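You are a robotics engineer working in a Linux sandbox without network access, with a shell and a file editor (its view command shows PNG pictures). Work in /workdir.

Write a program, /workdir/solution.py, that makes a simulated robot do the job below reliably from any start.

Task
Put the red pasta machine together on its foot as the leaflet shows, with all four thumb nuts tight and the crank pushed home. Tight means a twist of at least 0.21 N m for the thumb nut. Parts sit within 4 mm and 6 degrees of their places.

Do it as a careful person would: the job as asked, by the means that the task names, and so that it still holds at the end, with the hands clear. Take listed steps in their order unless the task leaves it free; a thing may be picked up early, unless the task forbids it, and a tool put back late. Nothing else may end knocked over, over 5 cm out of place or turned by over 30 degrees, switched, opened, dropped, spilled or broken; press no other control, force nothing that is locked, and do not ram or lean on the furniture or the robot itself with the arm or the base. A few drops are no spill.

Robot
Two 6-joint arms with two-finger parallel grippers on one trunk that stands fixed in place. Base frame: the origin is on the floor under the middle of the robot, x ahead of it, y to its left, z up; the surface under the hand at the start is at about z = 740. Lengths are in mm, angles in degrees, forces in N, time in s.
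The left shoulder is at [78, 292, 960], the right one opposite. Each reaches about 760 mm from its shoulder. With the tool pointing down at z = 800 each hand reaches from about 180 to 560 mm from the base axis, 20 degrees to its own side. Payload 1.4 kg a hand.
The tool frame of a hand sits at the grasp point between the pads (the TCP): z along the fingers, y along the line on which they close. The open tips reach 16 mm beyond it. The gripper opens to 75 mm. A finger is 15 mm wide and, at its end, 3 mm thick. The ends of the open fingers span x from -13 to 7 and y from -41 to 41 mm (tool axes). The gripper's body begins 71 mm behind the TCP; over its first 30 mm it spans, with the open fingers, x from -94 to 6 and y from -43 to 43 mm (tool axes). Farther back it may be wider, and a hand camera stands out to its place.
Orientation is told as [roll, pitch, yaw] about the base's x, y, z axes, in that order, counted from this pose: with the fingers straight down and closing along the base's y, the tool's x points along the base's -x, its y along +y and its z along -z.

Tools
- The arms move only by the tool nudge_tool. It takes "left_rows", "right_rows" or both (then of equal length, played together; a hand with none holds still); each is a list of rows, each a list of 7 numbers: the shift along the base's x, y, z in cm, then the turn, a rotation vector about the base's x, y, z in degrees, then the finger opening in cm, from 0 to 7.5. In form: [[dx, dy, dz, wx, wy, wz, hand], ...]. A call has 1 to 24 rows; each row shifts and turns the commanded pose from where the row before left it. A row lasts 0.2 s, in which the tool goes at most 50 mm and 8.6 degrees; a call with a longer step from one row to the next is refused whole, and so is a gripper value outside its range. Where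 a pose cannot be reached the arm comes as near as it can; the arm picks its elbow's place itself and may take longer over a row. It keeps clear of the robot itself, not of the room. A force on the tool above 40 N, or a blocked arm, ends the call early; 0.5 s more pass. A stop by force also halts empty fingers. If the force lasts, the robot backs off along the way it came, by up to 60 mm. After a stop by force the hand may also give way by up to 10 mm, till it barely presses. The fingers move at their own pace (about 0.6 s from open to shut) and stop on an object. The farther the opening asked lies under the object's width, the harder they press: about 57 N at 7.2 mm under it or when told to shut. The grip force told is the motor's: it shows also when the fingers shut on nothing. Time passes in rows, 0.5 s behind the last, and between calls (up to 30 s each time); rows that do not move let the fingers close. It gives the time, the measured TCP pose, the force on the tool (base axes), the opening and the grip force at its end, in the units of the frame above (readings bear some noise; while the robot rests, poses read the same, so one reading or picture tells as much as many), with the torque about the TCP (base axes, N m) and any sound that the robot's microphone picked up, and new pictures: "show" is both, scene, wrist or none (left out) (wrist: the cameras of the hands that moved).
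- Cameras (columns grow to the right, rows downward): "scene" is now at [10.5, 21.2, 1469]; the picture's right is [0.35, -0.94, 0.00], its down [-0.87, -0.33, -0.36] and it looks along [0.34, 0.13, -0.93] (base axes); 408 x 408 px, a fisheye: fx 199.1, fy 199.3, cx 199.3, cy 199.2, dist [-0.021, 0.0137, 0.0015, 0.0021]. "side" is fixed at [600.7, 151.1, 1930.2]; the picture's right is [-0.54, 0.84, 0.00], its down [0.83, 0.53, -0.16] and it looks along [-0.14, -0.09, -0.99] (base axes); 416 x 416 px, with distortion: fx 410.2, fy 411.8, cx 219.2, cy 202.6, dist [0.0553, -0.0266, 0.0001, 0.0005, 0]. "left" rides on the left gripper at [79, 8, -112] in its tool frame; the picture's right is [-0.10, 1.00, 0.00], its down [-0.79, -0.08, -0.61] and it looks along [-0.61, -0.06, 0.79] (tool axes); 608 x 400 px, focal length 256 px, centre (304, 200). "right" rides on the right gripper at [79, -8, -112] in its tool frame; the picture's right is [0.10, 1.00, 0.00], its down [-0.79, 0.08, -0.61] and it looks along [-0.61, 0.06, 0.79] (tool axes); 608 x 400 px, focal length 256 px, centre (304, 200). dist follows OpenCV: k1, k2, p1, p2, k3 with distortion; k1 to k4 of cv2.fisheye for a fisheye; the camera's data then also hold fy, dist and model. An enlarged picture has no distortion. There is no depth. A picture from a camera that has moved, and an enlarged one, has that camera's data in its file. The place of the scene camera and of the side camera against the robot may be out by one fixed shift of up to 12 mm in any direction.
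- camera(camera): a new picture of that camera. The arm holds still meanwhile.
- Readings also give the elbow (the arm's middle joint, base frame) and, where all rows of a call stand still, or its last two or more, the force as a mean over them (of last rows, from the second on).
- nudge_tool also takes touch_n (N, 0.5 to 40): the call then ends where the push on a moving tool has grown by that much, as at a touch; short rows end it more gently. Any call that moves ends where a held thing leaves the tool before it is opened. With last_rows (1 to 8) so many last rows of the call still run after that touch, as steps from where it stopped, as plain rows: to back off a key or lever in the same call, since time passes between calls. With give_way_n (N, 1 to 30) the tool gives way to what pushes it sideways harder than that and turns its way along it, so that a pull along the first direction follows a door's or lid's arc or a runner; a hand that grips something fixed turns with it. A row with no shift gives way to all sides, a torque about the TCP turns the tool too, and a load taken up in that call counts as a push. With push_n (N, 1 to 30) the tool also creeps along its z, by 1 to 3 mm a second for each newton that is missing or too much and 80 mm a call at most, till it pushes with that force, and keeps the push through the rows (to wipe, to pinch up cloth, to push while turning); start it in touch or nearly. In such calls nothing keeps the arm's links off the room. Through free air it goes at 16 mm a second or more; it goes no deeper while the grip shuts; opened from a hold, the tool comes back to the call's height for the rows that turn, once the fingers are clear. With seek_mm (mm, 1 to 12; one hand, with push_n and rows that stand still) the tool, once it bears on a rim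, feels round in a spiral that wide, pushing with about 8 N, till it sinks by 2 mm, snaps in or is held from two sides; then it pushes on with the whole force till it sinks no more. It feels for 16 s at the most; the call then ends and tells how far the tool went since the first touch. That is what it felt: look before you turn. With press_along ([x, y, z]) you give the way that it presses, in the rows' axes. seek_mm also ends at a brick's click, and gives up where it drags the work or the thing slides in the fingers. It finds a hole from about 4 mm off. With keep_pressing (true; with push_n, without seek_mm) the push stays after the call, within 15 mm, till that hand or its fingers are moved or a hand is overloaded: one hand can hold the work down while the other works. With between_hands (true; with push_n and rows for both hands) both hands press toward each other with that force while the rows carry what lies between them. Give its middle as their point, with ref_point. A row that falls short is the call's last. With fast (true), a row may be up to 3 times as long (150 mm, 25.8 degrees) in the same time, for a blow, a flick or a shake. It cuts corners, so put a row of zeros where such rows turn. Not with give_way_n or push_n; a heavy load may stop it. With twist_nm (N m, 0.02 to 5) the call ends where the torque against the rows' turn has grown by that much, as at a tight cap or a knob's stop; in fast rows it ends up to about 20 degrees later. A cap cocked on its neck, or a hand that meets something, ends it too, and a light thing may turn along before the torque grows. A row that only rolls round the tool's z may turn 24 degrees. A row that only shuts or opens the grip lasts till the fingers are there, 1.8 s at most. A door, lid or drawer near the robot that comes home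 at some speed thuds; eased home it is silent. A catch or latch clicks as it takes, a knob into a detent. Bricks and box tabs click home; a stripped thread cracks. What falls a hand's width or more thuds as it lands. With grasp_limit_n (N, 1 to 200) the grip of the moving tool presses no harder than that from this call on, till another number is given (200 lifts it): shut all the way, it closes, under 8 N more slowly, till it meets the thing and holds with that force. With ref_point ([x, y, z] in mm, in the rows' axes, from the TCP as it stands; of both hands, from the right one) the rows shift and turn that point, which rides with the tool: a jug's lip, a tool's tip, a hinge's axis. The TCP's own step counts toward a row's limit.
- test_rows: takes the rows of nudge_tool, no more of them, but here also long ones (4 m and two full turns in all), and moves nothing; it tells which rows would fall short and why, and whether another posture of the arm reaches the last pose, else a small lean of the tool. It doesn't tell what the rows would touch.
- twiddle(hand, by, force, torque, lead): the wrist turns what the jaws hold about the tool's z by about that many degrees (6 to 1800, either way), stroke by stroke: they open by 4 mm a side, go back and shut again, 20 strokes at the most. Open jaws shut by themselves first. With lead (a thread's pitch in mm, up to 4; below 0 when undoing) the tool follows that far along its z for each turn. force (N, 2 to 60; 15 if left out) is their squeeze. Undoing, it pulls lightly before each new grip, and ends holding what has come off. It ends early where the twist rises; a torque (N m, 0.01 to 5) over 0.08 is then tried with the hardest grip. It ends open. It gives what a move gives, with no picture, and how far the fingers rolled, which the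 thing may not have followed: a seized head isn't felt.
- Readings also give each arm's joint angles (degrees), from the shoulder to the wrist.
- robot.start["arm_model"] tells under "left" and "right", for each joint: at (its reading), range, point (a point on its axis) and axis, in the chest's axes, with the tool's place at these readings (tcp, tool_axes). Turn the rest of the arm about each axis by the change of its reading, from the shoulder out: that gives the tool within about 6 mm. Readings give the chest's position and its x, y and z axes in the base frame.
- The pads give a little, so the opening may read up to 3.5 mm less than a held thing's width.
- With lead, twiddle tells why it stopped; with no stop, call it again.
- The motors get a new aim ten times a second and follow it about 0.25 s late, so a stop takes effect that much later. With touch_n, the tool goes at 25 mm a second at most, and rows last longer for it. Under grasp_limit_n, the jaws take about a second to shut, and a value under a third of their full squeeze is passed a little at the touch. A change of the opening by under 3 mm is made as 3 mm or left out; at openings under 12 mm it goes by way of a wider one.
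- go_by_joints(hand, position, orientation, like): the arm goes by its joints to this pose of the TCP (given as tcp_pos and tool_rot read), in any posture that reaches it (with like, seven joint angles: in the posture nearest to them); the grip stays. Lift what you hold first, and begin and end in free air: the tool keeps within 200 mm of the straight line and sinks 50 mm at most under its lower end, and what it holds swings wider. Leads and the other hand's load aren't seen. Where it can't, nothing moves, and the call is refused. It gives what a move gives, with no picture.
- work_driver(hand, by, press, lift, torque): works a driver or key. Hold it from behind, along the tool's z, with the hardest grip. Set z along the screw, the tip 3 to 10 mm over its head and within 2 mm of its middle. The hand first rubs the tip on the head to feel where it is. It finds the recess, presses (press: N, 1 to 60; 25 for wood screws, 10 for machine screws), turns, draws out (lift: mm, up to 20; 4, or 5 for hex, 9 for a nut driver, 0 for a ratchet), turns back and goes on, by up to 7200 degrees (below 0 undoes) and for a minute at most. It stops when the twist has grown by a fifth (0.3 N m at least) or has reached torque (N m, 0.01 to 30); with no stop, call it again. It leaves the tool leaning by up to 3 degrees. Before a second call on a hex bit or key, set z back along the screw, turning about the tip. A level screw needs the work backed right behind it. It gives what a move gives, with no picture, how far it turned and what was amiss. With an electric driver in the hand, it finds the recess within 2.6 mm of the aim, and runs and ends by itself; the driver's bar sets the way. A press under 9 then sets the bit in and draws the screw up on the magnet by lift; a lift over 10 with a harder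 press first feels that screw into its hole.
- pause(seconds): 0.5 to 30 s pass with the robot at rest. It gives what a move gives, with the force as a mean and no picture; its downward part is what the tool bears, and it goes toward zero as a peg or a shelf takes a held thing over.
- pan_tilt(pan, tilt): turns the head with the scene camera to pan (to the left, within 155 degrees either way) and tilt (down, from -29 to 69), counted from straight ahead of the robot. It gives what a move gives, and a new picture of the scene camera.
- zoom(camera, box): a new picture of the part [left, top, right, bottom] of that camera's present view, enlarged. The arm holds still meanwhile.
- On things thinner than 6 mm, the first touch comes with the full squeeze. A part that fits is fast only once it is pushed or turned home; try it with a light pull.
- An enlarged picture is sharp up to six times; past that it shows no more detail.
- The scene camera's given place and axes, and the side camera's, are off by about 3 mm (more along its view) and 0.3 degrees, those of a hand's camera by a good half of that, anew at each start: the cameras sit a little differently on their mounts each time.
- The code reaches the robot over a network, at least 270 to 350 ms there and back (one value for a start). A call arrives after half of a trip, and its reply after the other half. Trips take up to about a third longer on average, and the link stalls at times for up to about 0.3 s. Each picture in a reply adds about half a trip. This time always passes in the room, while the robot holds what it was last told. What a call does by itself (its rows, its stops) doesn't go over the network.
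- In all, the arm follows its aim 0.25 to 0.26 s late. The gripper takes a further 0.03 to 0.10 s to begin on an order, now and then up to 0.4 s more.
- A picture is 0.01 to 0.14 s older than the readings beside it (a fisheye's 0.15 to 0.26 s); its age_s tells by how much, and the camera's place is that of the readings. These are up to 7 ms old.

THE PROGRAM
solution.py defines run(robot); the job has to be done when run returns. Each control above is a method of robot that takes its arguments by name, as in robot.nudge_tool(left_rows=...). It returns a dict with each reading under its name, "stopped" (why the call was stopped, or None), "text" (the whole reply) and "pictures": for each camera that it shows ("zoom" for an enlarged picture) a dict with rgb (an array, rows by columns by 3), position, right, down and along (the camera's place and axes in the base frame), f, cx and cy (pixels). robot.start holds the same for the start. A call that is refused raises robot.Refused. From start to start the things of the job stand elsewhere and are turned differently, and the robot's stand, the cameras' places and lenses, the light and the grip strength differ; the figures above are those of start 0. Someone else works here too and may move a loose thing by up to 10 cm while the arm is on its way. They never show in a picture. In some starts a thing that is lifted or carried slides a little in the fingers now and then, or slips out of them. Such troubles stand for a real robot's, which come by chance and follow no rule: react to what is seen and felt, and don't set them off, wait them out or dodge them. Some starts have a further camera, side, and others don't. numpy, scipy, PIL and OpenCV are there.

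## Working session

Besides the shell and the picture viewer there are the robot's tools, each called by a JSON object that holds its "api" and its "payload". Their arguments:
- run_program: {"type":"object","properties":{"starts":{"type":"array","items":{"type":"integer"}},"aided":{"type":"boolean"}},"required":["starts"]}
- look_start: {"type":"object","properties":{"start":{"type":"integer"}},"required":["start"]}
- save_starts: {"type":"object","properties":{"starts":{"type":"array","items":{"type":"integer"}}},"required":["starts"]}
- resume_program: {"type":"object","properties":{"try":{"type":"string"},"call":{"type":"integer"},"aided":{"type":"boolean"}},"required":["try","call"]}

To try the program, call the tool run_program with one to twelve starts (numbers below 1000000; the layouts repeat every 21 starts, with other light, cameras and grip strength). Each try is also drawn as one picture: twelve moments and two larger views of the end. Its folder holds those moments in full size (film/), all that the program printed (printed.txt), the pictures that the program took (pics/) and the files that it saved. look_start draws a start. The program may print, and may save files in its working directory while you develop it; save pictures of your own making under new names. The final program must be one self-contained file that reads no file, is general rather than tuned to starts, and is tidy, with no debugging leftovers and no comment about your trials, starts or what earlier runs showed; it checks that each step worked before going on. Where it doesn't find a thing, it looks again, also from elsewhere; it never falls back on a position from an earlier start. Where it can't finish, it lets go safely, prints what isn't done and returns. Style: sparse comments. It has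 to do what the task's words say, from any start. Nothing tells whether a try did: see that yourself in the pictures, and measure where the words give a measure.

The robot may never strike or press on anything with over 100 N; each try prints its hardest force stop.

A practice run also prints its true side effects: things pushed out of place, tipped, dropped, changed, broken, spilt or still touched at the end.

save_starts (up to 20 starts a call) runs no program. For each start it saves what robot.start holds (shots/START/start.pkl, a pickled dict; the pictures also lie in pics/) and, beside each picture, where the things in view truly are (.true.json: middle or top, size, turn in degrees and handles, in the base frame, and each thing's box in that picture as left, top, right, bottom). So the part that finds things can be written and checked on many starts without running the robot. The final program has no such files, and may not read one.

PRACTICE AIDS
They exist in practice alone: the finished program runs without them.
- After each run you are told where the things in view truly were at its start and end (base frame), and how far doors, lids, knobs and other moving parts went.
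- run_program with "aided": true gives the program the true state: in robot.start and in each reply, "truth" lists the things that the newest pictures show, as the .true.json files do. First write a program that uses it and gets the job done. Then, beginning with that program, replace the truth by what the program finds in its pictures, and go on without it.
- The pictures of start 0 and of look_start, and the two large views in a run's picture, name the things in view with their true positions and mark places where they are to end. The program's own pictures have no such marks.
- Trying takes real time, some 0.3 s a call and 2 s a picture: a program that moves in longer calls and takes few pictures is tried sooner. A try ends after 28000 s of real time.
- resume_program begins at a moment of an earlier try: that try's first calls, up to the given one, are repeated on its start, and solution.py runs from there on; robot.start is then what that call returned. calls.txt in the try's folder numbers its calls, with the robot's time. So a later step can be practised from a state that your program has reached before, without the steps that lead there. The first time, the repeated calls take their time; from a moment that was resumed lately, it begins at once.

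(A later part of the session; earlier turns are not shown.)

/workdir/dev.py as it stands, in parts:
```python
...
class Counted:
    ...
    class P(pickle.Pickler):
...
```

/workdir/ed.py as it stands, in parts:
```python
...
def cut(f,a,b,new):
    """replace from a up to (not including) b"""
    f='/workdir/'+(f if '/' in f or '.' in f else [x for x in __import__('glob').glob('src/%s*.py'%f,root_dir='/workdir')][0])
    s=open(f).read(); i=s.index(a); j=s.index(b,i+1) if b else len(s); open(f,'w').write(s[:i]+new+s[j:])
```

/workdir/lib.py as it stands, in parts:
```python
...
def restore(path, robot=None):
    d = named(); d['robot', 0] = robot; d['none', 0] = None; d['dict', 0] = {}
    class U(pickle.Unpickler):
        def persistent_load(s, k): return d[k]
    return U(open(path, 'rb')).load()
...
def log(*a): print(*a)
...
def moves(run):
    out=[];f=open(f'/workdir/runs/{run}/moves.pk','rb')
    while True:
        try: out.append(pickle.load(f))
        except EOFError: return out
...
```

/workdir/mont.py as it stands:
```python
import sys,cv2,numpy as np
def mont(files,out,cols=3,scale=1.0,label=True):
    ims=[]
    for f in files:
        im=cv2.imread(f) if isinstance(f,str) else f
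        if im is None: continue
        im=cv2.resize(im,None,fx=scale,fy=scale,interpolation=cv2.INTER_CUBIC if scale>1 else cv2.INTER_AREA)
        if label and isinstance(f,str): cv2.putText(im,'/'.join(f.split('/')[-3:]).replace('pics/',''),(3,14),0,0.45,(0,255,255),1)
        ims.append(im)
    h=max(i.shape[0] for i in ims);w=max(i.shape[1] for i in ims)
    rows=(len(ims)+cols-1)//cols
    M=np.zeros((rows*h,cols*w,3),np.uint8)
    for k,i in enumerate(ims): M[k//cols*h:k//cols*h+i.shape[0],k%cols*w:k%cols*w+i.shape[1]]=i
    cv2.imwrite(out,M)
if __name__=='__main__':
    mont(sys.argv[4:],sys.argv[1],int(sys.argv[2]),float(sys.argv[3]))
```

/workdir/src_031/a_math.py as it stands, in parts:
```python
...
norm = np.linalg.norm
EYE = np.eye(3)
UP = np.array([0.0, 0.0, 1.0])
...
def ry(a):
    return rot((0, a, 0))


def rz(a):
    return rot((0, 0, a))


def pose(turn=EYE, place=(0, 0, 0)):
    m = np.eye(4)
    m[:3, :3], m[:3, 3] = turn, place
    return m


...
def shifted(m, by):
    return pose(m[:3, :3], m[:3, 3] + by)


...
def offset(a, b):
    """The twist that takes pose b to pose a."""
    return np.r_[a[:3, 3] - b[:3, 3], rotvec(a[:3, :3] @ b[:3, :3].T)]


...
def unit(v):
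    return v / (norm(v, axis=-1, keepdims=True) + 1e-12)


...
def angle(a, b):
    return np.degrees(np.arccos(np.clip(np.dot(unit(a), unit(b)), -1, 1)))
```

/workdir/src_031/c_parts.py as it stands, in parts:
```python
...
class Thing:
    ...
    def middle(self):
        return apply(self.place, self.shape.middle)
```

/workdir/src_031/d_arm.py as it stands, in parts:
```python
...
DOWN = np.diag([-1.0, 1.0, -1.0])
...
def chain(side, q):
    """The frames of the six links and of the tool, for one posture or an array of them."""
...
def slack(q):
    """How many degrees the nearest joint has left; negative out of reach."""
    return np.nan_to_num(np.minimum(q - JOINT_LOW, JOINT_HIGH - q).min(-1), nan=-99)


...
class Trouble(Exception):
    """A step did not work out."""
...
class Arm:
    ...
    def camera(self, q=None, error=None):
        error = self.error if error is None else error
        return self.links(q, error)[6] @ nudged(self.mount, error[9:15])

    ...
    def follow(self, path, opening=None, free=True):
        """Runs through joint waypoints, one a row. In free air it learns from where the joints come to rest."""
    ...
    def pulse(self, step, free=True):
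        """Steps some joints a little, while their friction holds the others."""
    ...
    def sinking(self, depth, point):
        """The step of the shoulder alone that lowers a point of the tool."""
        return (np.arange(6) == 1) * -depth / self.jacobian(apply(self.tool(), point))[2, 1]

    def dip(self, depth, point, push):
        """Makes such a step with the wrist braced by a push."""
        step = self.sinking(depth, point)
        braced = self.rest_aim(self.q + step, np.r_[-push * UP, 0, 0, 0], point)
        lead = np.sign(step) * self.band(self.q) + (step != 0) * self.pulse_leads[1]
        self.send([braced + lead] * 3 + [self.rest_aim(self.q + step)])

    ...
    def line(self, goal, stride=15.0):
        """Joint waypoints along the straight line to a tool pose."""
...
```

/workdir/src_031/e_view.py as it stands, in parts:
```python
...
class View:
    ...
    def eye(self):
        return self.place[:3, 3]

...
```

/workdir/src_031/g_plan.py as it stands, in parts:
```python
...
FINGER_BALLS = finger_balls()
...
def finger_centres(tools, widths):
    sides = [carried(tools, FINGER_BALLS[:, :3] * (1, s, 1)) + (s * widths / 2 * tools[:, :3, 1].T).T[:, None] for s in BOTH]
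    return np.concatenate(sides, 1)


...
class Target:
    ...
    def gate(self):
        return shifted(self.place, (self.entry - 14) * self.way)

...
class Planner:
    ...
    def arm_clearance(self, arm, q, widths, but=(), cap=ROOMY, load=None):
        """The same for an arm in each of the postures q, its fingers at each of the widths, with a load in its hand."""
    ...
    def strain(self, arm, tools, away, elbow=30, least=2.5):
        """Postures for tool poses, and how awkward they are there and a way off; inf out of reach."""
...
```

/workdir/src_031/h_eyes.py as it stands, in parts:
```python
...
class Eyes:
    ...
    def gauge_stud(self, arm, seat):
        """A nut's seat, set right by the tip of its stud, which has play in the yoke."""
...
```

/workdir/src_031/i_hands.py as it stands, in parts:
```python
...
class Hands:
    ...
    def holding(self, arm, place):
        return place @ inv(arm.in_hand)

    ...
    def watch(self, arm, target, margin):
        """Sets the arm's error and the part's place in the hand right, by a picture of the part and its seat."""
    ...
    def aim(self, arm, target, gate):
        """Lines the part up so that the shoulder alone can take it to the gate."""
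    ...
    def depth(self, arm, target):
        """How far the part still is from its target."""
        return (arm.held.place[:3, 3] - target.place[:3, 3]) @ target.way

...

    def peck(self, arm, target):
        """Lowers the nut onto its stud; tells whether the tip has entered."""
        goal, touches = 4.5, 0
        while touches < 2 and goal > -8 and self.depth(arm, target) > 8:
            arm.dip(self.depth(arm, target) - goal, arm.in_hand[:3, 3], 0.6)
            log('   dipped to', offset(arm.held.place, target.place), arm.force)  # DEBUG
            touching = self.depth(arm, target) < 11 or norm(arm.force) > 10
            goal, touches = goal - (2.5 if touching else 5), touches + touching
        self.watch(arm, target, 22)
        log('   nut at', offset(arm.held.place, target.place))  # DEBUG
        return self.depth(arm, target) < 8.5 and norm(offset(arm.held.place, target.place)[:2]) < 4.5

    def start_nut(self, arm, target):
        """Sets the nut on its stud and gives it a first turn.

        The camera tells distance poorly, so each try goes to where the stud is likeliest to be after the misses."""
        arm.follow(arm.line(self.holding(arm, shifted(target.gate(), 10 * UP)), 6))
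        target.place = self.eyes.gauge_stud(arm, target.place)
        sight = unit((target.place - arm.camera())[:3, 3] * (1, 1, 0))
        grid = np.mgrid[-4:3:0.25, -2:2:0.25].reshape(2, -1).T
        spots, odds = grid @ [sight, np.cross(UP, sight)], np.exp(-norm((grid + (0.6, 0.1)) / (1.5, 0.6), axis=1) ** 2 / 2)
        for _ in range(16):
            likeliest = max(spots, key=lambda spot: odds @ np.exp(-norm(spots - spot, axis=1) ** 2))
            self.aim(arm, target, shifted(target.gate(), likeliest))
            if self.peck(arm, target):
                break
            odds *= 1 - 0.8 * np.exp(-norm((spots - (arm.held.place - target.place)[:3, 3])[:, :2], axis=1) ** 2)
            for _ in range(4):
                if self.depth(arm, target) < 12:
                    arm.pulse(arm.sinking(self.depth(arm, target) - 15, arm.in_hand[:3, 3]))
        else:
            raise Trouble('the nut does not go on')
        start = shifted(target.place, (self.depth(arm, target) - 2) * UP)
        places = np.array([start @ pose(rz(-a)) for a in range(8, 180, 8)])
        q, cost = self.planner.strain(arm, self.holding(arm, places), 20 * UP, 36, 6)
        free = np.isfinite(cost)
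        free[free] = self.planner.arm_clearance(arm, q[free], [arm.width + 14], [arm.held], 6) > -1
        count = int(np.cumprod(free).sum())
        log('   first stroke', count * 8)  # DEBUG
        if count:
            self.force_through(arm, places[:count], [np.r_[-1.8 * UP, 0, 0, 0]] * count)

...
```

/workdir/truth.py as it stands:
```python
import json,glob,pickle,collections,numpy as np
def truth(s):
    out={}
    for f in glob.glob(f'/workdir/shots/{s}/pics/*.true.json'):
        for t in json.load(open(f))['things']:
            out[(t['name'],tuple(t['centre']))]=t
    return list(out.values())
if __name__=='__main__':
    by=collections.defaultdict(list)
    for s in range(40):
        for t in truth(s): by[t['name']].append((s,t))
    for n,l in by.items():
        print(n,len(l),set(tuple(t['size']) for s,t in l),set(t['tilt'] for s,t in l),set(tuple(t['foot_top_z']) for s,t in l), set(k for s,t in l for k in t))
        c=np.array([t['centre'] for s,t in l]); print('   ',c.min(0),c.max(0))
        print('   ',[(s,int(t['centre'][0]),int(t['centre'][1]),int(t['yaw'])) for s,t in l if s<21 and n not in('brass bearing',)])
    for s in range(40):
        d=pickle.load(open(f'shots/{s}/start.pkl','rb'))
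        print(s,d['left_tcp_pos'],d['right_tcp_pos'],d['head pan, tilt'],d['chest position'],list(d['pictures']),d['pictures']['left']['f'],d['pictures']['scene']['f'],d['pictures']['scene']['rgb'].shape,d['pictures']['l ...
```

```bash
cd /workdir; export OMP_NUM_THREADS=1 OPENBLAS_NUM_THREADS=1; cat > t_nut2.py <<'E'
from lib import *
import re
def nutpose(m,q):
    e=m['error'];return pose(EYE,e[6:9])@chain(m['side'],q+e[:6]+e[15:])[6]@m['in_hand']
for f in sorted(glob.glob('runs/02[4-9]_*/log.txt')+glob.glob('runs/03*/log.txt')):
    run=f.split('/')[1];L=open(f).read().split('\n');ns=[(int(l.split()[0]),l.split()[-1]) for l in L if 'first stroke' in l]
    if not ns: continue
    M={m['n']:m for m in moves(run)}
    for n,st in ns:
        m=M.get(n+1) or M.get(n+2)
        if m is None or m['held']!='nut': continue
        a,b=nutpose(m,m['q0']),nutpose(m,m['q'])
        thud=any('thud' in l and n<int(l.split()[0])<n+6 for l in L if l.strip() and l.split()[0].isdigit())
        print(run,n,st,'moved',(b-a)[:3,3],'tilt',round(angle(b[:3,2],UP),1),'F',m['force'],'THUD'*thud)
E
python t_nut2.py
```

```text
024_start23 729 112 moved [ 0.41 -4.95 -1.1 ] tilt 0.7 F [4.4 0.9 2.2] 
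024_start23 810 64 moved [ 1.19  0.63 -3.24] tilt 0.8 F [-2.  -2.2 -3.6] 
024_start23 912 152 moved [ 3.14  0.85 -1.54] tilt 0.4 F [ 1.8 -0.4 -0.8] 
024_start23 996 136 moved [ 3.08 -1.47 -1.93] tilt 0.8 F [ 1.8  0.6 -1.5] 
024_start27 677 120 moved [-0.38 -1.49  0.71] tilt 0.9 F [-1.5 -0.4 -0.3] 
024_start27 793 64 moved [ 1.16 -0.38 -0.29] tilt 0.2 F [-1.1 -0.3  0.4] 
024_start27 903 144 moved [-2.19 -1.19  0.28] tilt 1.2 F [-2.  -0.4 -0.7] 
024_start27 971 128 moved [-0.52  0.51  1.45] tilt 0.7 F [0.2 0.  0. ] 
024_start33 727 40 moved [-1.2   2.16  0.7 ] tilt 0.9 F [-0.7 -0.2 -1.7] 
024_start33 883 104 moved [-0.63  0.97 -0.65] tilt 0.6 F [-1.  -0.9 -1.5] 
024_start33 991 152 moved [-3.26  2.15  0.99] tilt 1.1 F [-0.8 -1.   1. ] 
024_start33 1097 160 moved [ 1.11  0.71 -0.64] tilt 0.6 F [-0.3 -0.4 -1.2] 
025_start31 631 120 moved [-0.27  0.02  0.27] tilt 0.5 F [-2.8 -0.7 -2.3] 
025_start31 740 80 moved [-0.06 -0.64 -0.7 ] tilt 0.4 F [-1.7  0.1 -0.4] 
025_start31 861 152 moved [-1.24  0.72 -0.9 ] tilt 0.8 F [-1.5  0.1  0.1] 
025_start31 948 104 moved [-0.7  -0.13  0.88] tilt 0.7 F [3.9 5.3 5.5] 
025_start42 669 72 moved [ 0.35  0.51 -0.4 ] tilt 0.6 F [-2.6  1.4 -2.4] 
025_start42 799 128 moved [-1.51 -0.72 -0.88] tilt 0.8 F [-0.5 -0.8 -1.4] 
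025_start42 879 136 moved [ 1.77 -1.35  2.54] tilt 0.8 F [-0.3 -1.5 -0.6] 
025_start42 986 40 moved [-2.   -1.19 -0.1 ] tilt 1.1 F [-1.6  0.  -1.3] 
031_start67 594 88 moved [ 1.12 -1.51 -2.45] tilt 0.3 F [-0.4  0.6 -2.8] 
031_start67 737 80 moved [ 0.09 -0.86 -0.87] tilt 0.3 F [-2.6  0.4 -0.3] 
031_start67 829 160 moved [-0.55 -1.89  0.59] tilt 1.4 F [0.6 0.  0. ] 
031_start67 925 160 moved [ 1.31  1.69 -0.48] tilt 0.8 F [ 1.  -2.  -0.7] 
031_start68 632 96 moved [ 0.15 -1.3   0.32] tilt 0.6 F [0.7 0.6 1.1] 
031_start68 747 72 moved [-1.01 -1.75 -0.47] tilt 0.2 F [ 0.2  0.8 -1.3] 
031_start68 859 152 moved [-0.22 -2.48  0.1 ] tilt 1.0 F [ 0.5 -0.3  0.4] 
031_start68 950 96 moved [-0.66 -0.56 -1.53] tilt 0.1 F [-2.5 -3.5 -3.7] 
031_start71 637 80 moved [ 0.36 -0.05  1.27] tilt 0.1 F [-3.1 -1.1 -2.2] 
031_start71 774 88 moved [ 0.17 -2.62 -0.19] tilt 0.3 F [ 0.  -0.6 -2.2] 
031_start71 872 136 moved [-2.53 -3.62  1.11] tilt 0.7 F [-0.2 -1.4 -1.3] 
031_start72 451 112 moved [5.62 1.57 1.09] tilt 1.0 F [-1.  -1.   0.5] THUD
031_start72 510 112 moved [4.47 1.48 1.39] tilt 0.9 F [-1.7 -1.6 -0.8] THUD
031_start72 642 136 moved [-0.48 -2.54  1.  ] tilt 1.1 F [ 1.5 -0.5  0. ] 
031_start72 728 72 moved [-0.14 -2.07  0.38] tilt 0.4 F [-4.9 -4.4 -3.1] 
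031_start72 876 152 moved [-2.92 -2.75  0.32] tilt 0.8 F [-0.8 -0.9 -2.6] 
```

```bash
cd /workdir; export OMP_NUM_THREADS=1 OPENBLAS_NUM_THREADS=1; python - <<'E'
from ed import *
cut('i','    def peck(self','        start = shifted(target.place, (self.depth(arm, target) - 2) * UP)','''    def peck(self, arm, target):
        """Lowers the nut till it rests on its stud; tells how high it stands there, as felt and seen."""
        goal, touches, felt = 4.5, 0, self.depth(arm, target)
        while touches < 2 and goal > -8 and felt > 6.6:
            arm.dip(felt - goal, arm.in_hand[:3, 3], 0.6)
            log('   dipped to', offset(arm.held.place, target.place), arm.force)  # DEBUG
            sunk, felt = felt - self.depth(arm, target), self.depth(arm, target)
            touching = felt < 11 or norm(arm.force) > 10
            goal, touches = goal - (2.5 if touching else 5), touches + (touching and (sunk < 0.8 or not touches))
        self.watch(arm, target, 22)
        log('   nut at', offset(arm.held.place, target.place))  # DEBUG
        seen, astray = self.depth(arm, target), norm(offset(arm.held.place, target.place)[:2]) > 4.5
        return max((felt + seen) / 2, seen - 1, 9 * astray)

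    def start_nut(self, arm, target):
        """Sets the nut on its stud and gives it a first turn.

        The camera tells distance poorly, so each try goes to where the stud is likeliest to be after the misses.
        The tip has entered when the nut stands clearly low, or well below where it stood after a miss."""
        arm.follow(arm.line(self.holding(arm, shifted(target.gate(), 10 * UP)), 6))
        target.place = self.eyes.gauge_stud(arm, target.place)
        sight = unit((target.place - arm.camera())[:3, 3] * (1, 1, 0))
        grid = np.mgrid[-4:3:0.25, -2:2:0.25].reshape(2, -1).T
        spots, odds = grid @ [sight, np.cross(UP, sight)], np.exp(-norm((grid + (0.6, 0.1)) / (1.5, 0.6), axis=1) ** 2 / 2)
        entered = 7.15
        for _ in range(16):
            likeliest = max(spots, key=lambda spot: odds @ np.exp(-norm(spots - spot, axis=1) ** 2))
            self.aim(arm, target, shifted(target.gate(), likeliest))
            height = self.peck(arm, target)
            if height < entered:
                break
            entered = np.clip(height - 2.3, entered, 8.3)
            missed = np.exp(-norm((spots - (arm.held.place - target.place)[:3, 3])[:, :2], axis=1) ** 2)
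            odds *= 1 - (0.8 if height > 8.3 else 0.55) * missed
            for _ in range(4):
                if self.depth(arm, target) < 12:
                    arm.pulse(arm.sinking(self.depth(arm, target) - 15, arm.in_hand[:3, 3]))
        else:
            raise Trouble('the nut does not go on')
''')
E
cat ed.py; sed -n '/def peck/,/def twists/p' src/i_hands.py | tail -22; grep -E "found|forgot|TROUBLE|==" runs/031_start72/log.txt | sed -n '/nut is gone/,$p' | cut -c1-150 | head -40; ls runs/031_start72/n/*review* | tail -30 | tr '\n' ' '
```

```text
def sub(f,a,b,n=1):
    f='/workdir/'+(f if '/' in f or '.' in f else [x for x in __import__('glob').glob('src/%s*.py'%f,root_dir='/workdir')][0])
    s=open(f).read(); assert a in s,(f,a); open(f,'w').write(s.replace(a,b,n))
def cut(f,a,b,new):
    """replace from a up to (not including) b"""
    f='/workdir/'+(f if '/' in f or '.' in f else [x for x in __import__('glob').glob('src/%s*.py'%f,root_dir='/workdir')][0])
    s=open(f).read(); i=s.index(a); j=s.index(b,i+1) if b else len(s); open(f,'w').write(s[:i]+new+s[j:])
            height = self.peck(arm, target)
            if height < entered:
                break
            entered = np.clip(height - 2.3, entered, 8.3)
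            missed = np.exp(-norm((spots - (arm.held.place - target.place)[:3, 3])[:, :2], axis=1) ** 2)
            odds *= 1 - (0.8 if height > 8.3 else 0.55) * missed
            for _ in range(4):
                if self.depth(arm, target) < 12:
                    arm.pulse(arm.sinking(self.depth(arm, target) - 15, arm.in_hand[:3, 3]))
        else:
            raise Trouble('the nut does not go on')
        start = shifted(target.place, (self.depth(arm, target) - 2) * UP)
        places = np.array([start @ pose(rz(-a)) for a in range(8, 180, 8)])
        q, cost = self.planner.strain(arm, self.holding(arm, places), 20 * UP, 36, 6)
        free = np.isfinite(cost)
        free[free] = self.planner.arm_clearance(arm, q[free], [arm.width + 14], [arm.held], 6) > -1
        count = int(np.cumprod(free).sum())
        log('   first stroke', count * 8)  # DEBUG
        if count:
            self.force_through(arm, places[:count], [np.r_[-1.8 * UP, 0, 0, 0]] * count)

    def twists(self, arm, nut, path):
 480   949 TROUBLE the nut is gone
 493   962    found [('nut', array([655.2 , -86.75, 748.5 ]), array([0., 0., 1.]))] missing []
 493   962 == nut right from [ 543.7  -250.27  748.5 ] to [ 561.47 -182.7   882.  ] cost 7.3 final 1 rough 0 gap 9 lean 27 27 slant [0. 0. 0.] pinch [
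 513  1005 == screw right lean 36 range 138
 522  1022 TROUBLE missed the nut
 522  1022 == screw right lean 36 range 138
 530  1035 TROUBLE missed the nut
 530  1035 == screw right lean 36 range 138
 538  1048 TROUBLE the nut is gone
 549  1055    found [] missing ['nut']
 549  1055    found [] missing ['nut']
 552  1064    found [] missing ['nut']
 552  1064    found [] missing ['nut']
 553  1064    found [] missing ['nut']
 553  1064    found [] missing ['nut']
 554  1064    found [] missing ['nut']
 554  1064    found [] missing ['nut']
 555  1064    found [] missing ['nut']
 555  1064    found [] missing ['nut']
 556  1064    found [] missing ['nut']
 556  1064    found [] missing ['nut']
 557  1064    found [] missing ['nut']
 557  1064    found [] missing ['nut']
 560  1071    found [] missing ['nut']
 560  1071    found [] missing ['nut']
 561  1071    found [] missing ['nut']
 561  1071    found [] missing ['nut']
 562  1071    found [] missing ['nut']
 562  1071    found [] missing ['nut']
 563  1071    found [] missing ['nut']
 563  1071    found [] missing ['nut']
 564  1071    found [] missing ['nut']
 564  1071    found [] missing ['nut']
 565  1071    found [] missing ['nut']
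 565  1071    found [] missing ['nut']
 568  1078    found [] missing ['nut']
 568  1078    found [] missing ['nut']
 569  1078    found [] missing ['nut']
 569  1078    found [] missing ['nut']
 570  1078    found [] missing ['nut']
runs/031_start72/n/0581_review.jpg runs/031_start72/n/0582_review.jpg runs/031_start72/n/0585_review.jpg runs/031_start72/n/0586_review.jpg runs/031_start72/n/0587_review.jpg runs/031_start72/n/0588_review.jpg runs/031_start72/n/0589_review.jpg runs/031_start72/n/0590_review.jpg runs/031_start72/n/0593_review.jpg runs/031_start72/n/0594_review.jpg runs/031_start72/n/0595_review.jpg runs/031_start72/n/0596_review.jpg runs/031_start72/n/0597_review.jpg runs/031_start72/n/0598_review.jpg runs/031_start72/n/0826_review.jpg runs/031_start72/n/0941_review.jpg runs/031_start72/n/0950_review.jpg runs/031_start72/n/0959_review.jpg runs/031_start72/n/0968_review.jpg runs/031_start72/n/0977_review.jpg runs/031_start72/n/0986_review.jpg runs/031_start72/n/0995_review.jpg runs/031_start72/n/1004_review.jpg runs/031_start72/n/1013_review.jpg runs/031_start72/n/1022_review.jpg runs/031_start72/n/1031_review.jpg runs/031_start72/n/1040_review.jpg runs/031_start72/n/1049_review.jpg runs/031_start72/n/1058_review.jpg runs/031_start72/n/1067_review.jpg 
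```

```bash
cd /workdir; export OMP_NUM_THREADS=1 OPENBLAS_NUM_THREADS=1; cat src/f_bench.py
```

```text
# ---------------------------------------------------------------- what stands on the table

FRAMES = ('dial frame', 'crank frame')
PARTS = {'dial frame': 1, 'crank frame': 1, 'chute': 1, 'scraper': 2, 'bearing': 4, 'roller': 2, 'yoke': 2, 'nut': 4,
         'hopper': 1, 'crank': 1}
MAIN_MATERIAL = {'dial frame': RED, 'crank frame': RED, 'yoke': RED, 'bearing': BRASS, 'scraper': BLUE, 'crank': WOOD,
                 'chute': PALE, 'hopper': PALE, 'roller': PALE, 'nut': BLACK}
# After how many degrees about the upright a part looks the same again.
PERIOD = {'scraper': 180, 'bearing': 180, 'roller': 180, 'yoke': 180, 'hopper': 180, 'nut': 30}
# The ways a part can lie, the usual one first.
FRAME_RESTS = [EYE, rx(90), rx(-70), rx(180), ry(90)]
RESTS = {'dial frame': FRAME_RESTS, 'crank frame': FRAME_RESTS, 'chute': [EYE, ry(90), ry(206)],
         'scraper': [EYE, ry(90), ry(180)], 'bearing': [EYE, rx(90), ry(90), rx(180)], 'roller': [EYE],
         'yoke': [EYE, rx(90), rx(168)], 'nut': [EYE, rx(180), rx(90)], 'hopper': [EYE, rx(180), ry(70)],
         'crank': [ry(-90), ry(90)]}


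def nearest_rest(thing):
    return max(RESTS[thing.kind], key=lambda rest: rest[2] @ thing.place[2, :3])


def levelled(thing):
    """The turn of a part that lies flat about as this one does."""
    rest = nearest_rest(thing)
    return rz(yaw_of(thing.place[:3, :3] @ rest.T)) @ rest


class Sighting:
    def __init__(self, view, kind, place, fit):
        area, agreement, self.shown, _ = view.match(SHAPES[kind], [place], 0)[0]
        self.kind, self.place, self.fit, self.quality, self.agreement = kind, place, fit, fit.quality, agreement
        self.score, self.outline = area * fit.quality, fit.count * (fit.quality - 0.55) / view.scale(fit.centre)
        self.worth, self.sharp = self.score + 6 * self.outline, fit.quality > 0.62 and self.outline > 8 and agreement > -0.4
        self.good = agreement > 0.2 and fit.quality > 0.52 and agreement + fit.quality > 0.95 and self.shown > 0.12


class Bench:
    """The table, the walls beside it and the things on it."""

    def __init__(self):
        self.things, self.phantoms, self.fixtures, self.walls, self.table = [], [], {}, [], None

    @property
    def foot(self):
        return self.fixtures['foot']

    def bodies(self, but=()):
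        return [t.body() for t in [*self.fixtures.values(), *self.things] if t not in but]

    def missing(self):
        kinds = [t.kind for t in self.things]
        short = [kind for kind, count in PARTS.items() if kinds.count(kind) < count]
        return list(dict.fromkeys([*FRAMES, *short])) if set(short) & set(FRAMES) else short

    def on_table(self, points, margin=0.0):
        place, half = self.table
        return (np.abs(apply(inv(place), points)[..., :2]) < half - margin).all(-1)

    def floor(self, points):
        """The height of what a thing would rest on, under each point."""
        if 'rack' not in self.fixtures:
            return np.full(points.shape[:-1], TABLE_Z)
        board = SHAPES['rack'].pieces[0].high
        return TABLE_Z + board[2] * (np.abs(apply(inv(self.fixtures['rack'].place), points)) < board)[..., :2].all(-1)

    def rested(self, shape, turn, at, rock=False):
        """The pose of a shape that rests with its middle above a point; with rock, it tips along its length."""
        places = []
        for tip in np.arange(-14, 15, 1.0) if rock else [0]:
            tipped = rot(unit(np.cross(UP, turn[:, 1])) * tip) @ turn
            place = pose(tipped, np.r_[at[:2], 0] - tipped @ shape.middle)
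            points = apply(place, shape.at if rock else shape.corners)
            lift = np.max((self.floor(points) if rock else TABLE_Z) - points[:, 2])
            places.append((lift, shifted(place, lift * UP)))
        return min(places, key=lambda p: p[0])[1]

    def near_rack(self, shape, place):
        return self.floor(apply(place, shape.at[::4])).max() > TABLE_Z

    def slid(self, view, shape, place, shift, rise=0.001):
        """The place moved so that it shifts by so many pixels: over the table, and by the share rise up or down."""
        middle = apply(place, shape.middle)
        ray = view.rays(view.pixels(middle) + shift)
        weighted = ray / (1, 1, rise ** 2)
        return shifted(place, view.eye + ray * (weighted @ (middle - view.eye)) / (weighted @ ray) - middle)

    def sight(self, view, kind, place, screens, sway=0.0):
        """Settles a guess at a part on the picture's edges and rates it; sway is the camera's doubt in height."""
        shape = SHAPES[kind]
        middle = apply(place, shape.middle)
        raised = shifted(place, view.ground(view.pixels(middle), middle[2] + 8) - middle)
        loose = kind in ('scraper', 'roller') and self.near_rack(shape, raised)
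        place = raised if loose else place
        first, tilt = int(np.clip(4 * view.scale(place[:3, 3]), 6, 14)), 0.3 + sway / 2
        for _ in range(1 + loose):
            if loose:
                level = rot(np.cross(UP, place[:3, 1]) * np.degrees(place[2, 1])) @ place[:3, :3]
                pixel = view.pixels(apply(place, shape.middle))
                for _ in range(2):
                    place = self.rested(shape, level, view.ground(pixel, apply(place, shape.middle)[2]), True)
            doubt = spread(rz(yaw_of(place)), 6, 6, 0.3 + sway * (1 + loose), tilt + 3 * loose,
                           tilt + 10 * loose * (kind == 'scraper'), 8)
            fit = view.fit([(shape, place)], doubt, screens, reaches=(first, first * 2 // 3, 4))
            place = fit.motion @ place
        return Sighting(view, kind, place, fit)

    def settle(self, view, kind, place, screens, doubt):
        """The same for a part whose place is known within some mm."""
        first = int(np.clip(1.5 * doubt * view.scale(place[:3, 3]), 6, 16))
        tilt = 0.3 * doubt + 4 * (kind == 'scraper')
        covariance = spread(rz(yaw_of(place)), doubt, doubt, 0.5 * doubt, 0.3 * doubt, tilt, doubt)
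        fit = view.fit([(SHAPES[kind], place)], covariance, screens, reaches=(first, first * 2 // 3, 5, 4))
        return Sighting(view, kind, fit.motion @ place, fit)

    def refind(self, view, thing, screens, doubt):
        """The best sighting of a part that lies within some mm of where it was, and at about the same height."""
        starts, height = [thing.place], thing.middle()[2]
        for reach, step in ((4.5, 0), (2, 1), (1.5, 0.6), (1, 0.3))[:4 if doubt > 3 else 2]:
            middle = apply(starts[-1], thing.shape.middle)
            places = [nudged(starts[-1], np.r_[0, 0, 0, yaw * UP], middle) for yaw in np.unique(np.array([-1, 0, 1]) * step * doubt)]
            (*_, shift), best = max(zip(view.match(thing.shape, places, reach * doubt), places), key=lambda r: r[0][0] * (1 + r[0][1]))
            starts.append(self.slid(view, thing.shape, best, shift, 0.25))
        ray = unit(apply(starts[-1], thing.shape.middle) - view.eye)
        starts += [shifted(starts[-1], s * 0.8 * doubt * ray / max(-ray[2], 0.4)) for s in BOTH]
        return max((self.settle(view, thing.kind, start, screens, doubt) for start in starts),
                   key=lambda s: s.worth - 0.06 * abs(s.worth) * ((apply(s.place, thing.shape.middle)[2] - height) / doubt) ** 2)

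    def in_machine(self, thing):
        return thing.middle()[2] > TABLE_Z + 35 and (np.abs(apply(inv(self.foot.place), thing.middle())[:2]) < (88, 108)).all()

    def search(self, view, kind, turns, pixel, reach, screens, sway=0.0, tries=3):
        """The best sightings of a part in one of these turns, near a pixel."""
        shape = SHAPES[kind]
        height = apply(self.rested(shape, turns[0], UP), shape.middle)[2]
        places = [self.rested(shape, turn, view.ground(pixel, height)) for turn in turns]
        ranked = sorted(zip(view.match(shape, places, reach), places), key=lambda r: -r[0][0])
        chosen = []
        for (area, agreement, _, shift), place in ranked:
            if len(chosen) < tries and area > 0.6 * ranked[0][0][0] and agreement > 0.15 and all(
                    norm(offset(place, other)[3:]) > 20 for other, _ in chosen):
                chosen.append((place, self.slid(view, shape, place, shift)))
        return [self.sight(view, kind, place, screens, sway) for _, place in chosen]

    def turns(self, kind, rest):
        step = min(30.0, 420 / SHAPES[kind].radius)
        period = PERIOD.get(kind, 360) if rest[2, 2] ** 2 > 0.99 else 360
        return [rz(yaw) @ rest for yaw in np.linspace(0, period, int(period / step), endpoint=False)]

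    def prepare(self, view, screens):
        """Sets a picture up for finding parts: only the table counts, and not what is known on it."""
        view.classify()
        y, x = np.mgrid[:view.size[1]:4, :view.size[0]:4]
        within = self.on_table(view.ground(np.dstack([x, y]), TABLE_Z + 4), 2)
        within = cv2.resize(np.uint8(within), tuple(view.size), interpolation=cv2.INTER_NEAREST)
        view.hidden |= (within == 0) & (view.like[RED] < 0) & (view.like[BLUE] < 0)
        view.hide([body for body in screens if body[0] is not SHAPES['rack']])
        if 'rack' in self.fixtures:
            board = np.zeros_like(view.hidden)
            view.paint(board, self.fixtures['rack'].body(), 1)
            view.like[WOOD][cv2.dilate(board, np.ones((5, 5), np.uint8)) > 0] = 0

    def discover(self, view, screens=(), sway=0.0, fallen=False):
        """Adds the missing parts that a picture shows; with fallen, also those that lie in another way."""
        screens = list(screens)
        self.prepare(view, self.bodies() + screens)
        found = []
        for material in dict.fromkeys(MAIN_MATERIAL.values()):
            spent = np.zeros_like(view.hidden)
            for _ in range(14):
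                kinds = [k for k in self.missing() if MAIN_MATERIAL[k] == material]
                mask = np.uint8((view.like[material] > 0.2) & (view.hidden + spent == 0))
                count, labels, stats, centres = cv2.connectedComponentsWithStats(
                    cv2.morphologyEx(mask, cv2.MORPH_OPEN, np.ones((3, 3), np.uint8)))
                if count < 2 or not kinds:
                    break
                blob = 1 + np.argmax(stats[1:, cv2.CC_STAT_AREA])
                if stats[blob, cv2.CC_STAT_AREA] < 40 * view.scale(view.ground(centres[blob])) ** 2:
                    break
                sightings = [s for kind in kinds for rest in RESTS[kind][:None if fallen else 1]
                             for s in self.search(view, kind, self.turns(kind, rest), centres[blob],
                                                  0.7 * SHAPES[kind].radius + 5, self.bodies() + screens, sway)]
                if globals().get('DEBUG'): print(material, view.ground(centres[blob]), stats[blob, 4], [(s.kind, round(s.agreement, 2), round(s.quality, 2), round(s.shown, 2), round(s.score)) for s in sightings])  # DEBUG
                least = (0.55 if material == BLACK else 0.3) * bool(fallen or sway)
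                sightings = [s for s in sightings if s.good and s.shown > least and self.room_for(s)]
                if sightings:
                    best = max(sightings, key=lambda s: s.score)
                    found.append(Thing(best.kind, best.place))
                    found[-1].sighting = best
                    self.things.append(found[-1])
                    view.hide([found[-1].body()])
                    view.hidden |= cv2.dilate(view.hidden, np.ones((7, 7), np.uint8)) & (labels == blob)
                else:
                    spent[labels == blob] = 1
        if any(t.kind in FRAMES for t in found):
            self.tell_frames_apart(view, [t for t in found if t.kind in FRAMES], screens)
        return found

    def room_for(self, sighting):
        points = apply(sighting.place, SHAPES[sighting.kind].at[::3])
        others = [body for body in self.bodies() if body[0] is not SHAPES['rack']]
        if any(t.kind == sighting.kind and norm(t.middle() - sighting.fit.centre) < 12 for t in self.phantoms):
            return False
        return self.on_table(points.mean(0)) and all(np.mean(s.distance(apply(inv(p), points)) < -2) < 0.2 for s, p in others)

    def find_fixture(self, view, kind, near, reach, yaws):
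        shape = SHAPES[kind]
        for _ in range(2):
            places = [self.rested(shape, rz(yaw), near) for yaw in yaws]
            (_, agreement, _, shift), place = max(zip(view.match(shape, places, reach), places), key=lambda r: r[0][0])
            place, reach = self.slid(view, shape, place, shift), 30
            near = apply(place, shape.middle)
        free = 10 if kind == 'foot' else 0.5
        fit = view.fit([(shape, place)], spread(EYE, 10, 10, free, 0.3, 0.3, 4), self.bodies(), reaches=(14, 9, 6, 4, 4))
        if agreement > 0.2 and fit.quality > 0.35:
            self.fixtures[kind] = Thing(kind, fit.motion @ place)
            self.fixtures[kind].sighting = (agreement, fit.quality)

    def find_table(self, view):
        green = cv2.morphologyEx(np.uint8(view.like[GREEN] > 0.6), cv2.MORPH_OPEN, np.ones((9, 9), np.uint8))
        _, labels, stats, _ = cv2.connectedComponentsWithStats(green)
        y, x = np.nonzero(labels == 1 + np.argmax(stats[1:, cv2.CC_STAT_AREA]))
        points = view.ground(np.c_[x, y][::7])
        centre, _, yaw = cv2.minAreaRect(np.float32(points[:, :2]))
        place = pose(rz((yaw + 45) % 90 - 45), (*centre, TABLE_Z))
        half = np.abs(apply(inv(place), points))[:, :2].max(0)
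        self.table = place, half
        self.walls = [(place[:3, i], place[:3, i] @ place[:3, 3] + half[i]) for i in (0, 1)]

    def survey(self, view):
        """Reads the first picture of the whole table. The foot's known height sets the camera right."""
        self.find_table(view.classify())
        self.prepare(view, [])
        self.find_fixture(view, 'foot', self.table[0][:3, 3], 300, np.arange(-30, 31, 3))
        if 'foot' not in self.fixtures:
            raise Trouble('the foot is not in sight')
        level = pose(rz(yaw_of(self.foot.place)), (*self.foot.place[:2, 3], TABLE_Z + FOOT_HEIGHT))
        view.place, self.foot.place = level @ inv(self.foot.place) @ view.place, level
        self.find_table(view)
        for kind, yaws in (('leaflet', np.arange(-20, 21, 2)), ('rack', np.arange(-45, 46, 3))):
            view.hide(self.bodies())
            self.find_fixture(view, kind, self.table[0][:3, 3] + (200 * (kind == 'leaflet'), 0, 0), 450, yaws)
        self.discover(view)

    def tell_frames_apart(self, view, frames, screens):
        """The side frames differ only in their boss, which may face away; evidence for kind and side adds up."""
        self.prepare(view, [*self.bodies(frames), *screens])
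        for frame in frames:
            others = [*self.bodies([frame]), *screens]
            seen = [self.settle(view, kind, frame.place @ pose(rz(a)), others, 2) for kind in FRAMES for a in (0, 180)]
            log('     frames', [(round(s.score), round(s.outline), round(yaw_of(s.place))) for s in seen])  # DEBUG
            if any(s.good for s in seen):
                frame.evidence += np.reshape([s.worth for s in seen], (2, 2)) * view.scale(frame.middle())
        both = [t for t in self.things if t.kind in FRAMES]
        orders = [kinds for kinds in itertools.permutations((0, 1), len(both))
                  if all(FRAMES[k] == t.kind for k, t in zip(kinds, both) if t.fitted)]
        for k, frame in zip(max(orders, key=lambda kinds: sum(t.evidence[k].max() for k, t in zip(kinds, both))), both):
            flip = not frame.fitted and frame.evidence[k, 1] > frame.evidence[k, 0]
            frame.become(FRAMES[k], frame.place @ pose(rz(180 * flip)))
            frame.evidence = np.roll(frame.evidence, int(flip), 1)
```

```bash
cd /workdir; python mont.py v/a.png 4 0.62 runs/031_start72/n/05{77,78,79,80,81,82,85,86,87,88,89,90}_review.jpg; cp runs/031_start72/n/0549_review.jpg v/b.jpg
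```

```text
(no output)
```

View /workdir/v/a.png

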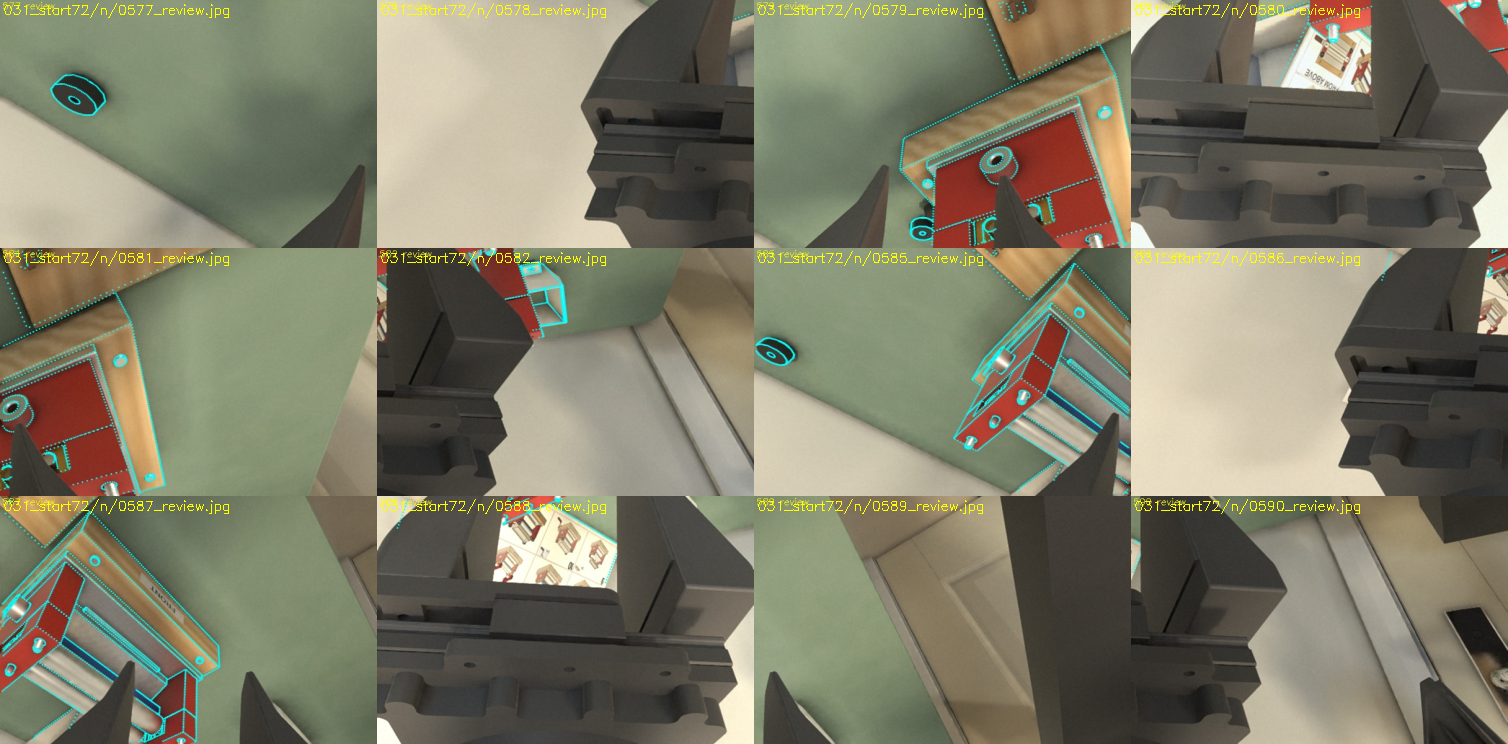

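View /workdir/v/b.jpg

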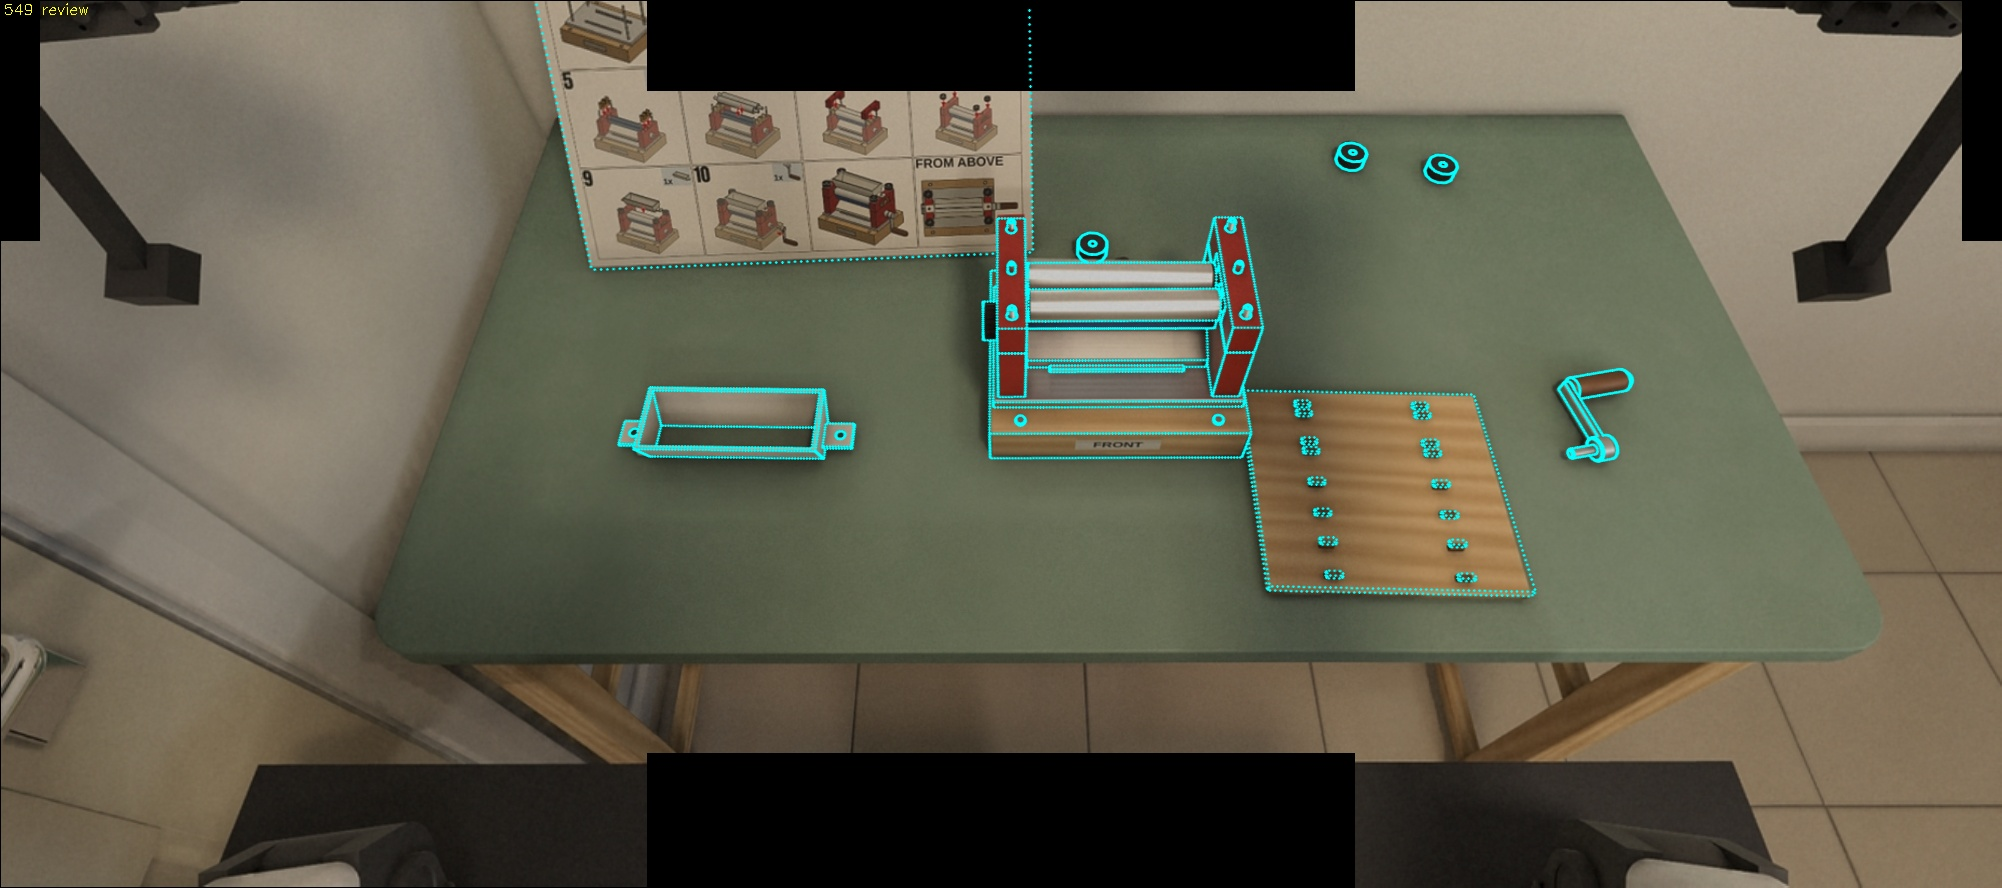

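```bash
cd /workdir; export OMP_NUM_THREADS=1 OPENBLAS_NUM_THREADS=1; cat > t_l8b.py <<'E'
from lib import *
job=restore('runs/031_start71/ck_0049.pk');b=job.bench;P=job.planner
nut=[t for t in b.things if t.kind=='nut' and abs(t.middle()[1])<30][0]
Rs=[];par=[]
for lean_ in range(10,66,5):
  for h in range(-90,91,10):
    for spin in range(0,360,10):
        Rs.append(rz(h)@ry(-lean_)@rz(spin-h)@DOWN);par.append((lean_,h,spin))
Rs=np.array(Rs);par=np.array(par)
T=np.tile(np.eye(4),(len(Rs),1,1));T[:,:3,:3]=Rs
F=finger_centres(T,np.zeros(len(T)));r=np.tile(FINGER_BALLS[:,3],2)
low=(F[...,2]-r).min(1)
tipc=Rs@np.array([0,0,14.5])
for y in (6,-25,-55,-85):
  c=np.array([615.8,y,740]);nut.place=pose(EYE,c)
  for arm in job.arms:
    out=[]
    for zt in (9,):
      for dx in (0,3,6):
        t=T.copy();t[:,2,3]=740+zt-low;t[:,0,3]=c[0]+dx-tipc[:,0];t[:,1,3]=-tipc[:,1]
        G=F+t[:,None,:3,3]
        dz=(G[...,2]-757).clip(0);re=np.sqrt((r**2-dz**2).clip(0))
        ex=G[...,0]-c[0];need=np.where((dz<r)&(np.abs(ex)<14+re),np.sqrt(((14+re)**2-ex**2).clip(0))-G[...,1],-99)
        k=need.argmax(1);i=np.arange(len(t));t[:,1,3]+=c[1]+need[i,k]
        ang=np.degrees(np.arcsin((ex[i,k]/(14+re[i,k])).clip(-1,1)))
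        q,cost=P.strain(arm,t,25*UP,25,2);j=np.flatnonzero(np.isfinite(cost)&(np.abs(ang)<15))
        if not len(j): continue
        room=P.arm_clearance(arm,q[j],[0],[nut],12)
        out+=[(round(rm,1),round(q[a,2]),round(slack(q[a])),tuple(par[a]),dx,round(ang[a])) for rm,a in zip(room,j)]
    out.sort(reverse=True);print(y,arm.name,len(out));[print('    ',str(o).replace('np.int64','').replace('np.float64','')) for o in out[:4]]
E
time python t_l8b.py
```

```text
6 left 4104
     ((3.0), 29, 7, ((40), (-70), (290)), 3, 11)
     ((2.0), 31, 9, ((50), (-80), (280)), 3, 8)
     ((1.7), 31, 9, ((25), (-40), (260)), 6, 5)
     ((1.7), 29, 7, ((30), (-20), (0)), 3, -4)
6 right 2243
     ((3.4), 73, 8, ((55), (60), (270)), 0, -1)
     ((-0.0), 83, 8, ((55), (50), (270)), 0, 0)
     ((-0.0), 82, 8, ((55), (50), (270)), 3, 12)
     ((-1.2), 31, 9, ((40), (60), (100)), 6, 3)
-25 left 3526
     ((3.2), 35, 13, ((35), (-30), (0)), 6, 7)
     ((2.0), 29, 7, ((35), (-40), (350)), 3, 6)
     ((1.7), 32, 10, ((35), (-30), (350)), 6, 7)
     ((1.7), 32, 10, ((30), (-50), (260)), 6, 5)
-25 right 2792
     ((4.4), 83, 3, ((50), (50), (260)), 0, -5)
     ((4.2), 73, 12, ((55), (60), (270)), 0, -1)
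     ((2.3), 80, 13, ((50), (50), (270)), 0, -1)
     ((2.2), 82, 3, ((50), (50), (260)), 3, 7)
-55 left 3026
     ((2.0), 33, 11, ((40), (-70), (250)), 6, 8)
     ((0.6), 27, 5, ((40), (-70), (260)), 3, 0)
     ((0.3), 33, 11, ((35), (-60), (250)), 6, 0)
     ((0.2), 28, 6, ((35), (-30), (20)), 6, 10)
-55 right 3349
     ((4.5), 83, 6, ((50), (50), (260)), 0, -5)
     ((4.3), 81, 6, ((50), (50), (260)), 3, 7)
     ((4.3), 77, 3, ((60), (60), (260)), 0, -4)
     ((4.3), 76, 3, ((60), (60), (260)), 3, 8)
-85 left 2486
     ((-0.0), 26, 4, ((45), (-70), (260)), 6, 11)
     ((-0.4), 36, 14, ((45), (-70), (250)), 6, 8)
     ((-1.3), 33, 11, ((45), (-50), (10)), 6, 8)
     ((-1.7), 29, 7, ((40), (-30), (10)), 6, 9)
-85 right 3810
     ((6.3), 33, 2, ((55), (80), (240)), 3, -4)
     ((6.1), 35, 13, ((45), (60), (10)), 6, 0)
     ((5.3), 37, 15, ((45), (60), (20)), 6, 2)
     ((5.3), 27, 5, ((55), (70), (20)), 6, 2)
real	0m4.501s
user	0m4.364s
sys	0m0.120s
```

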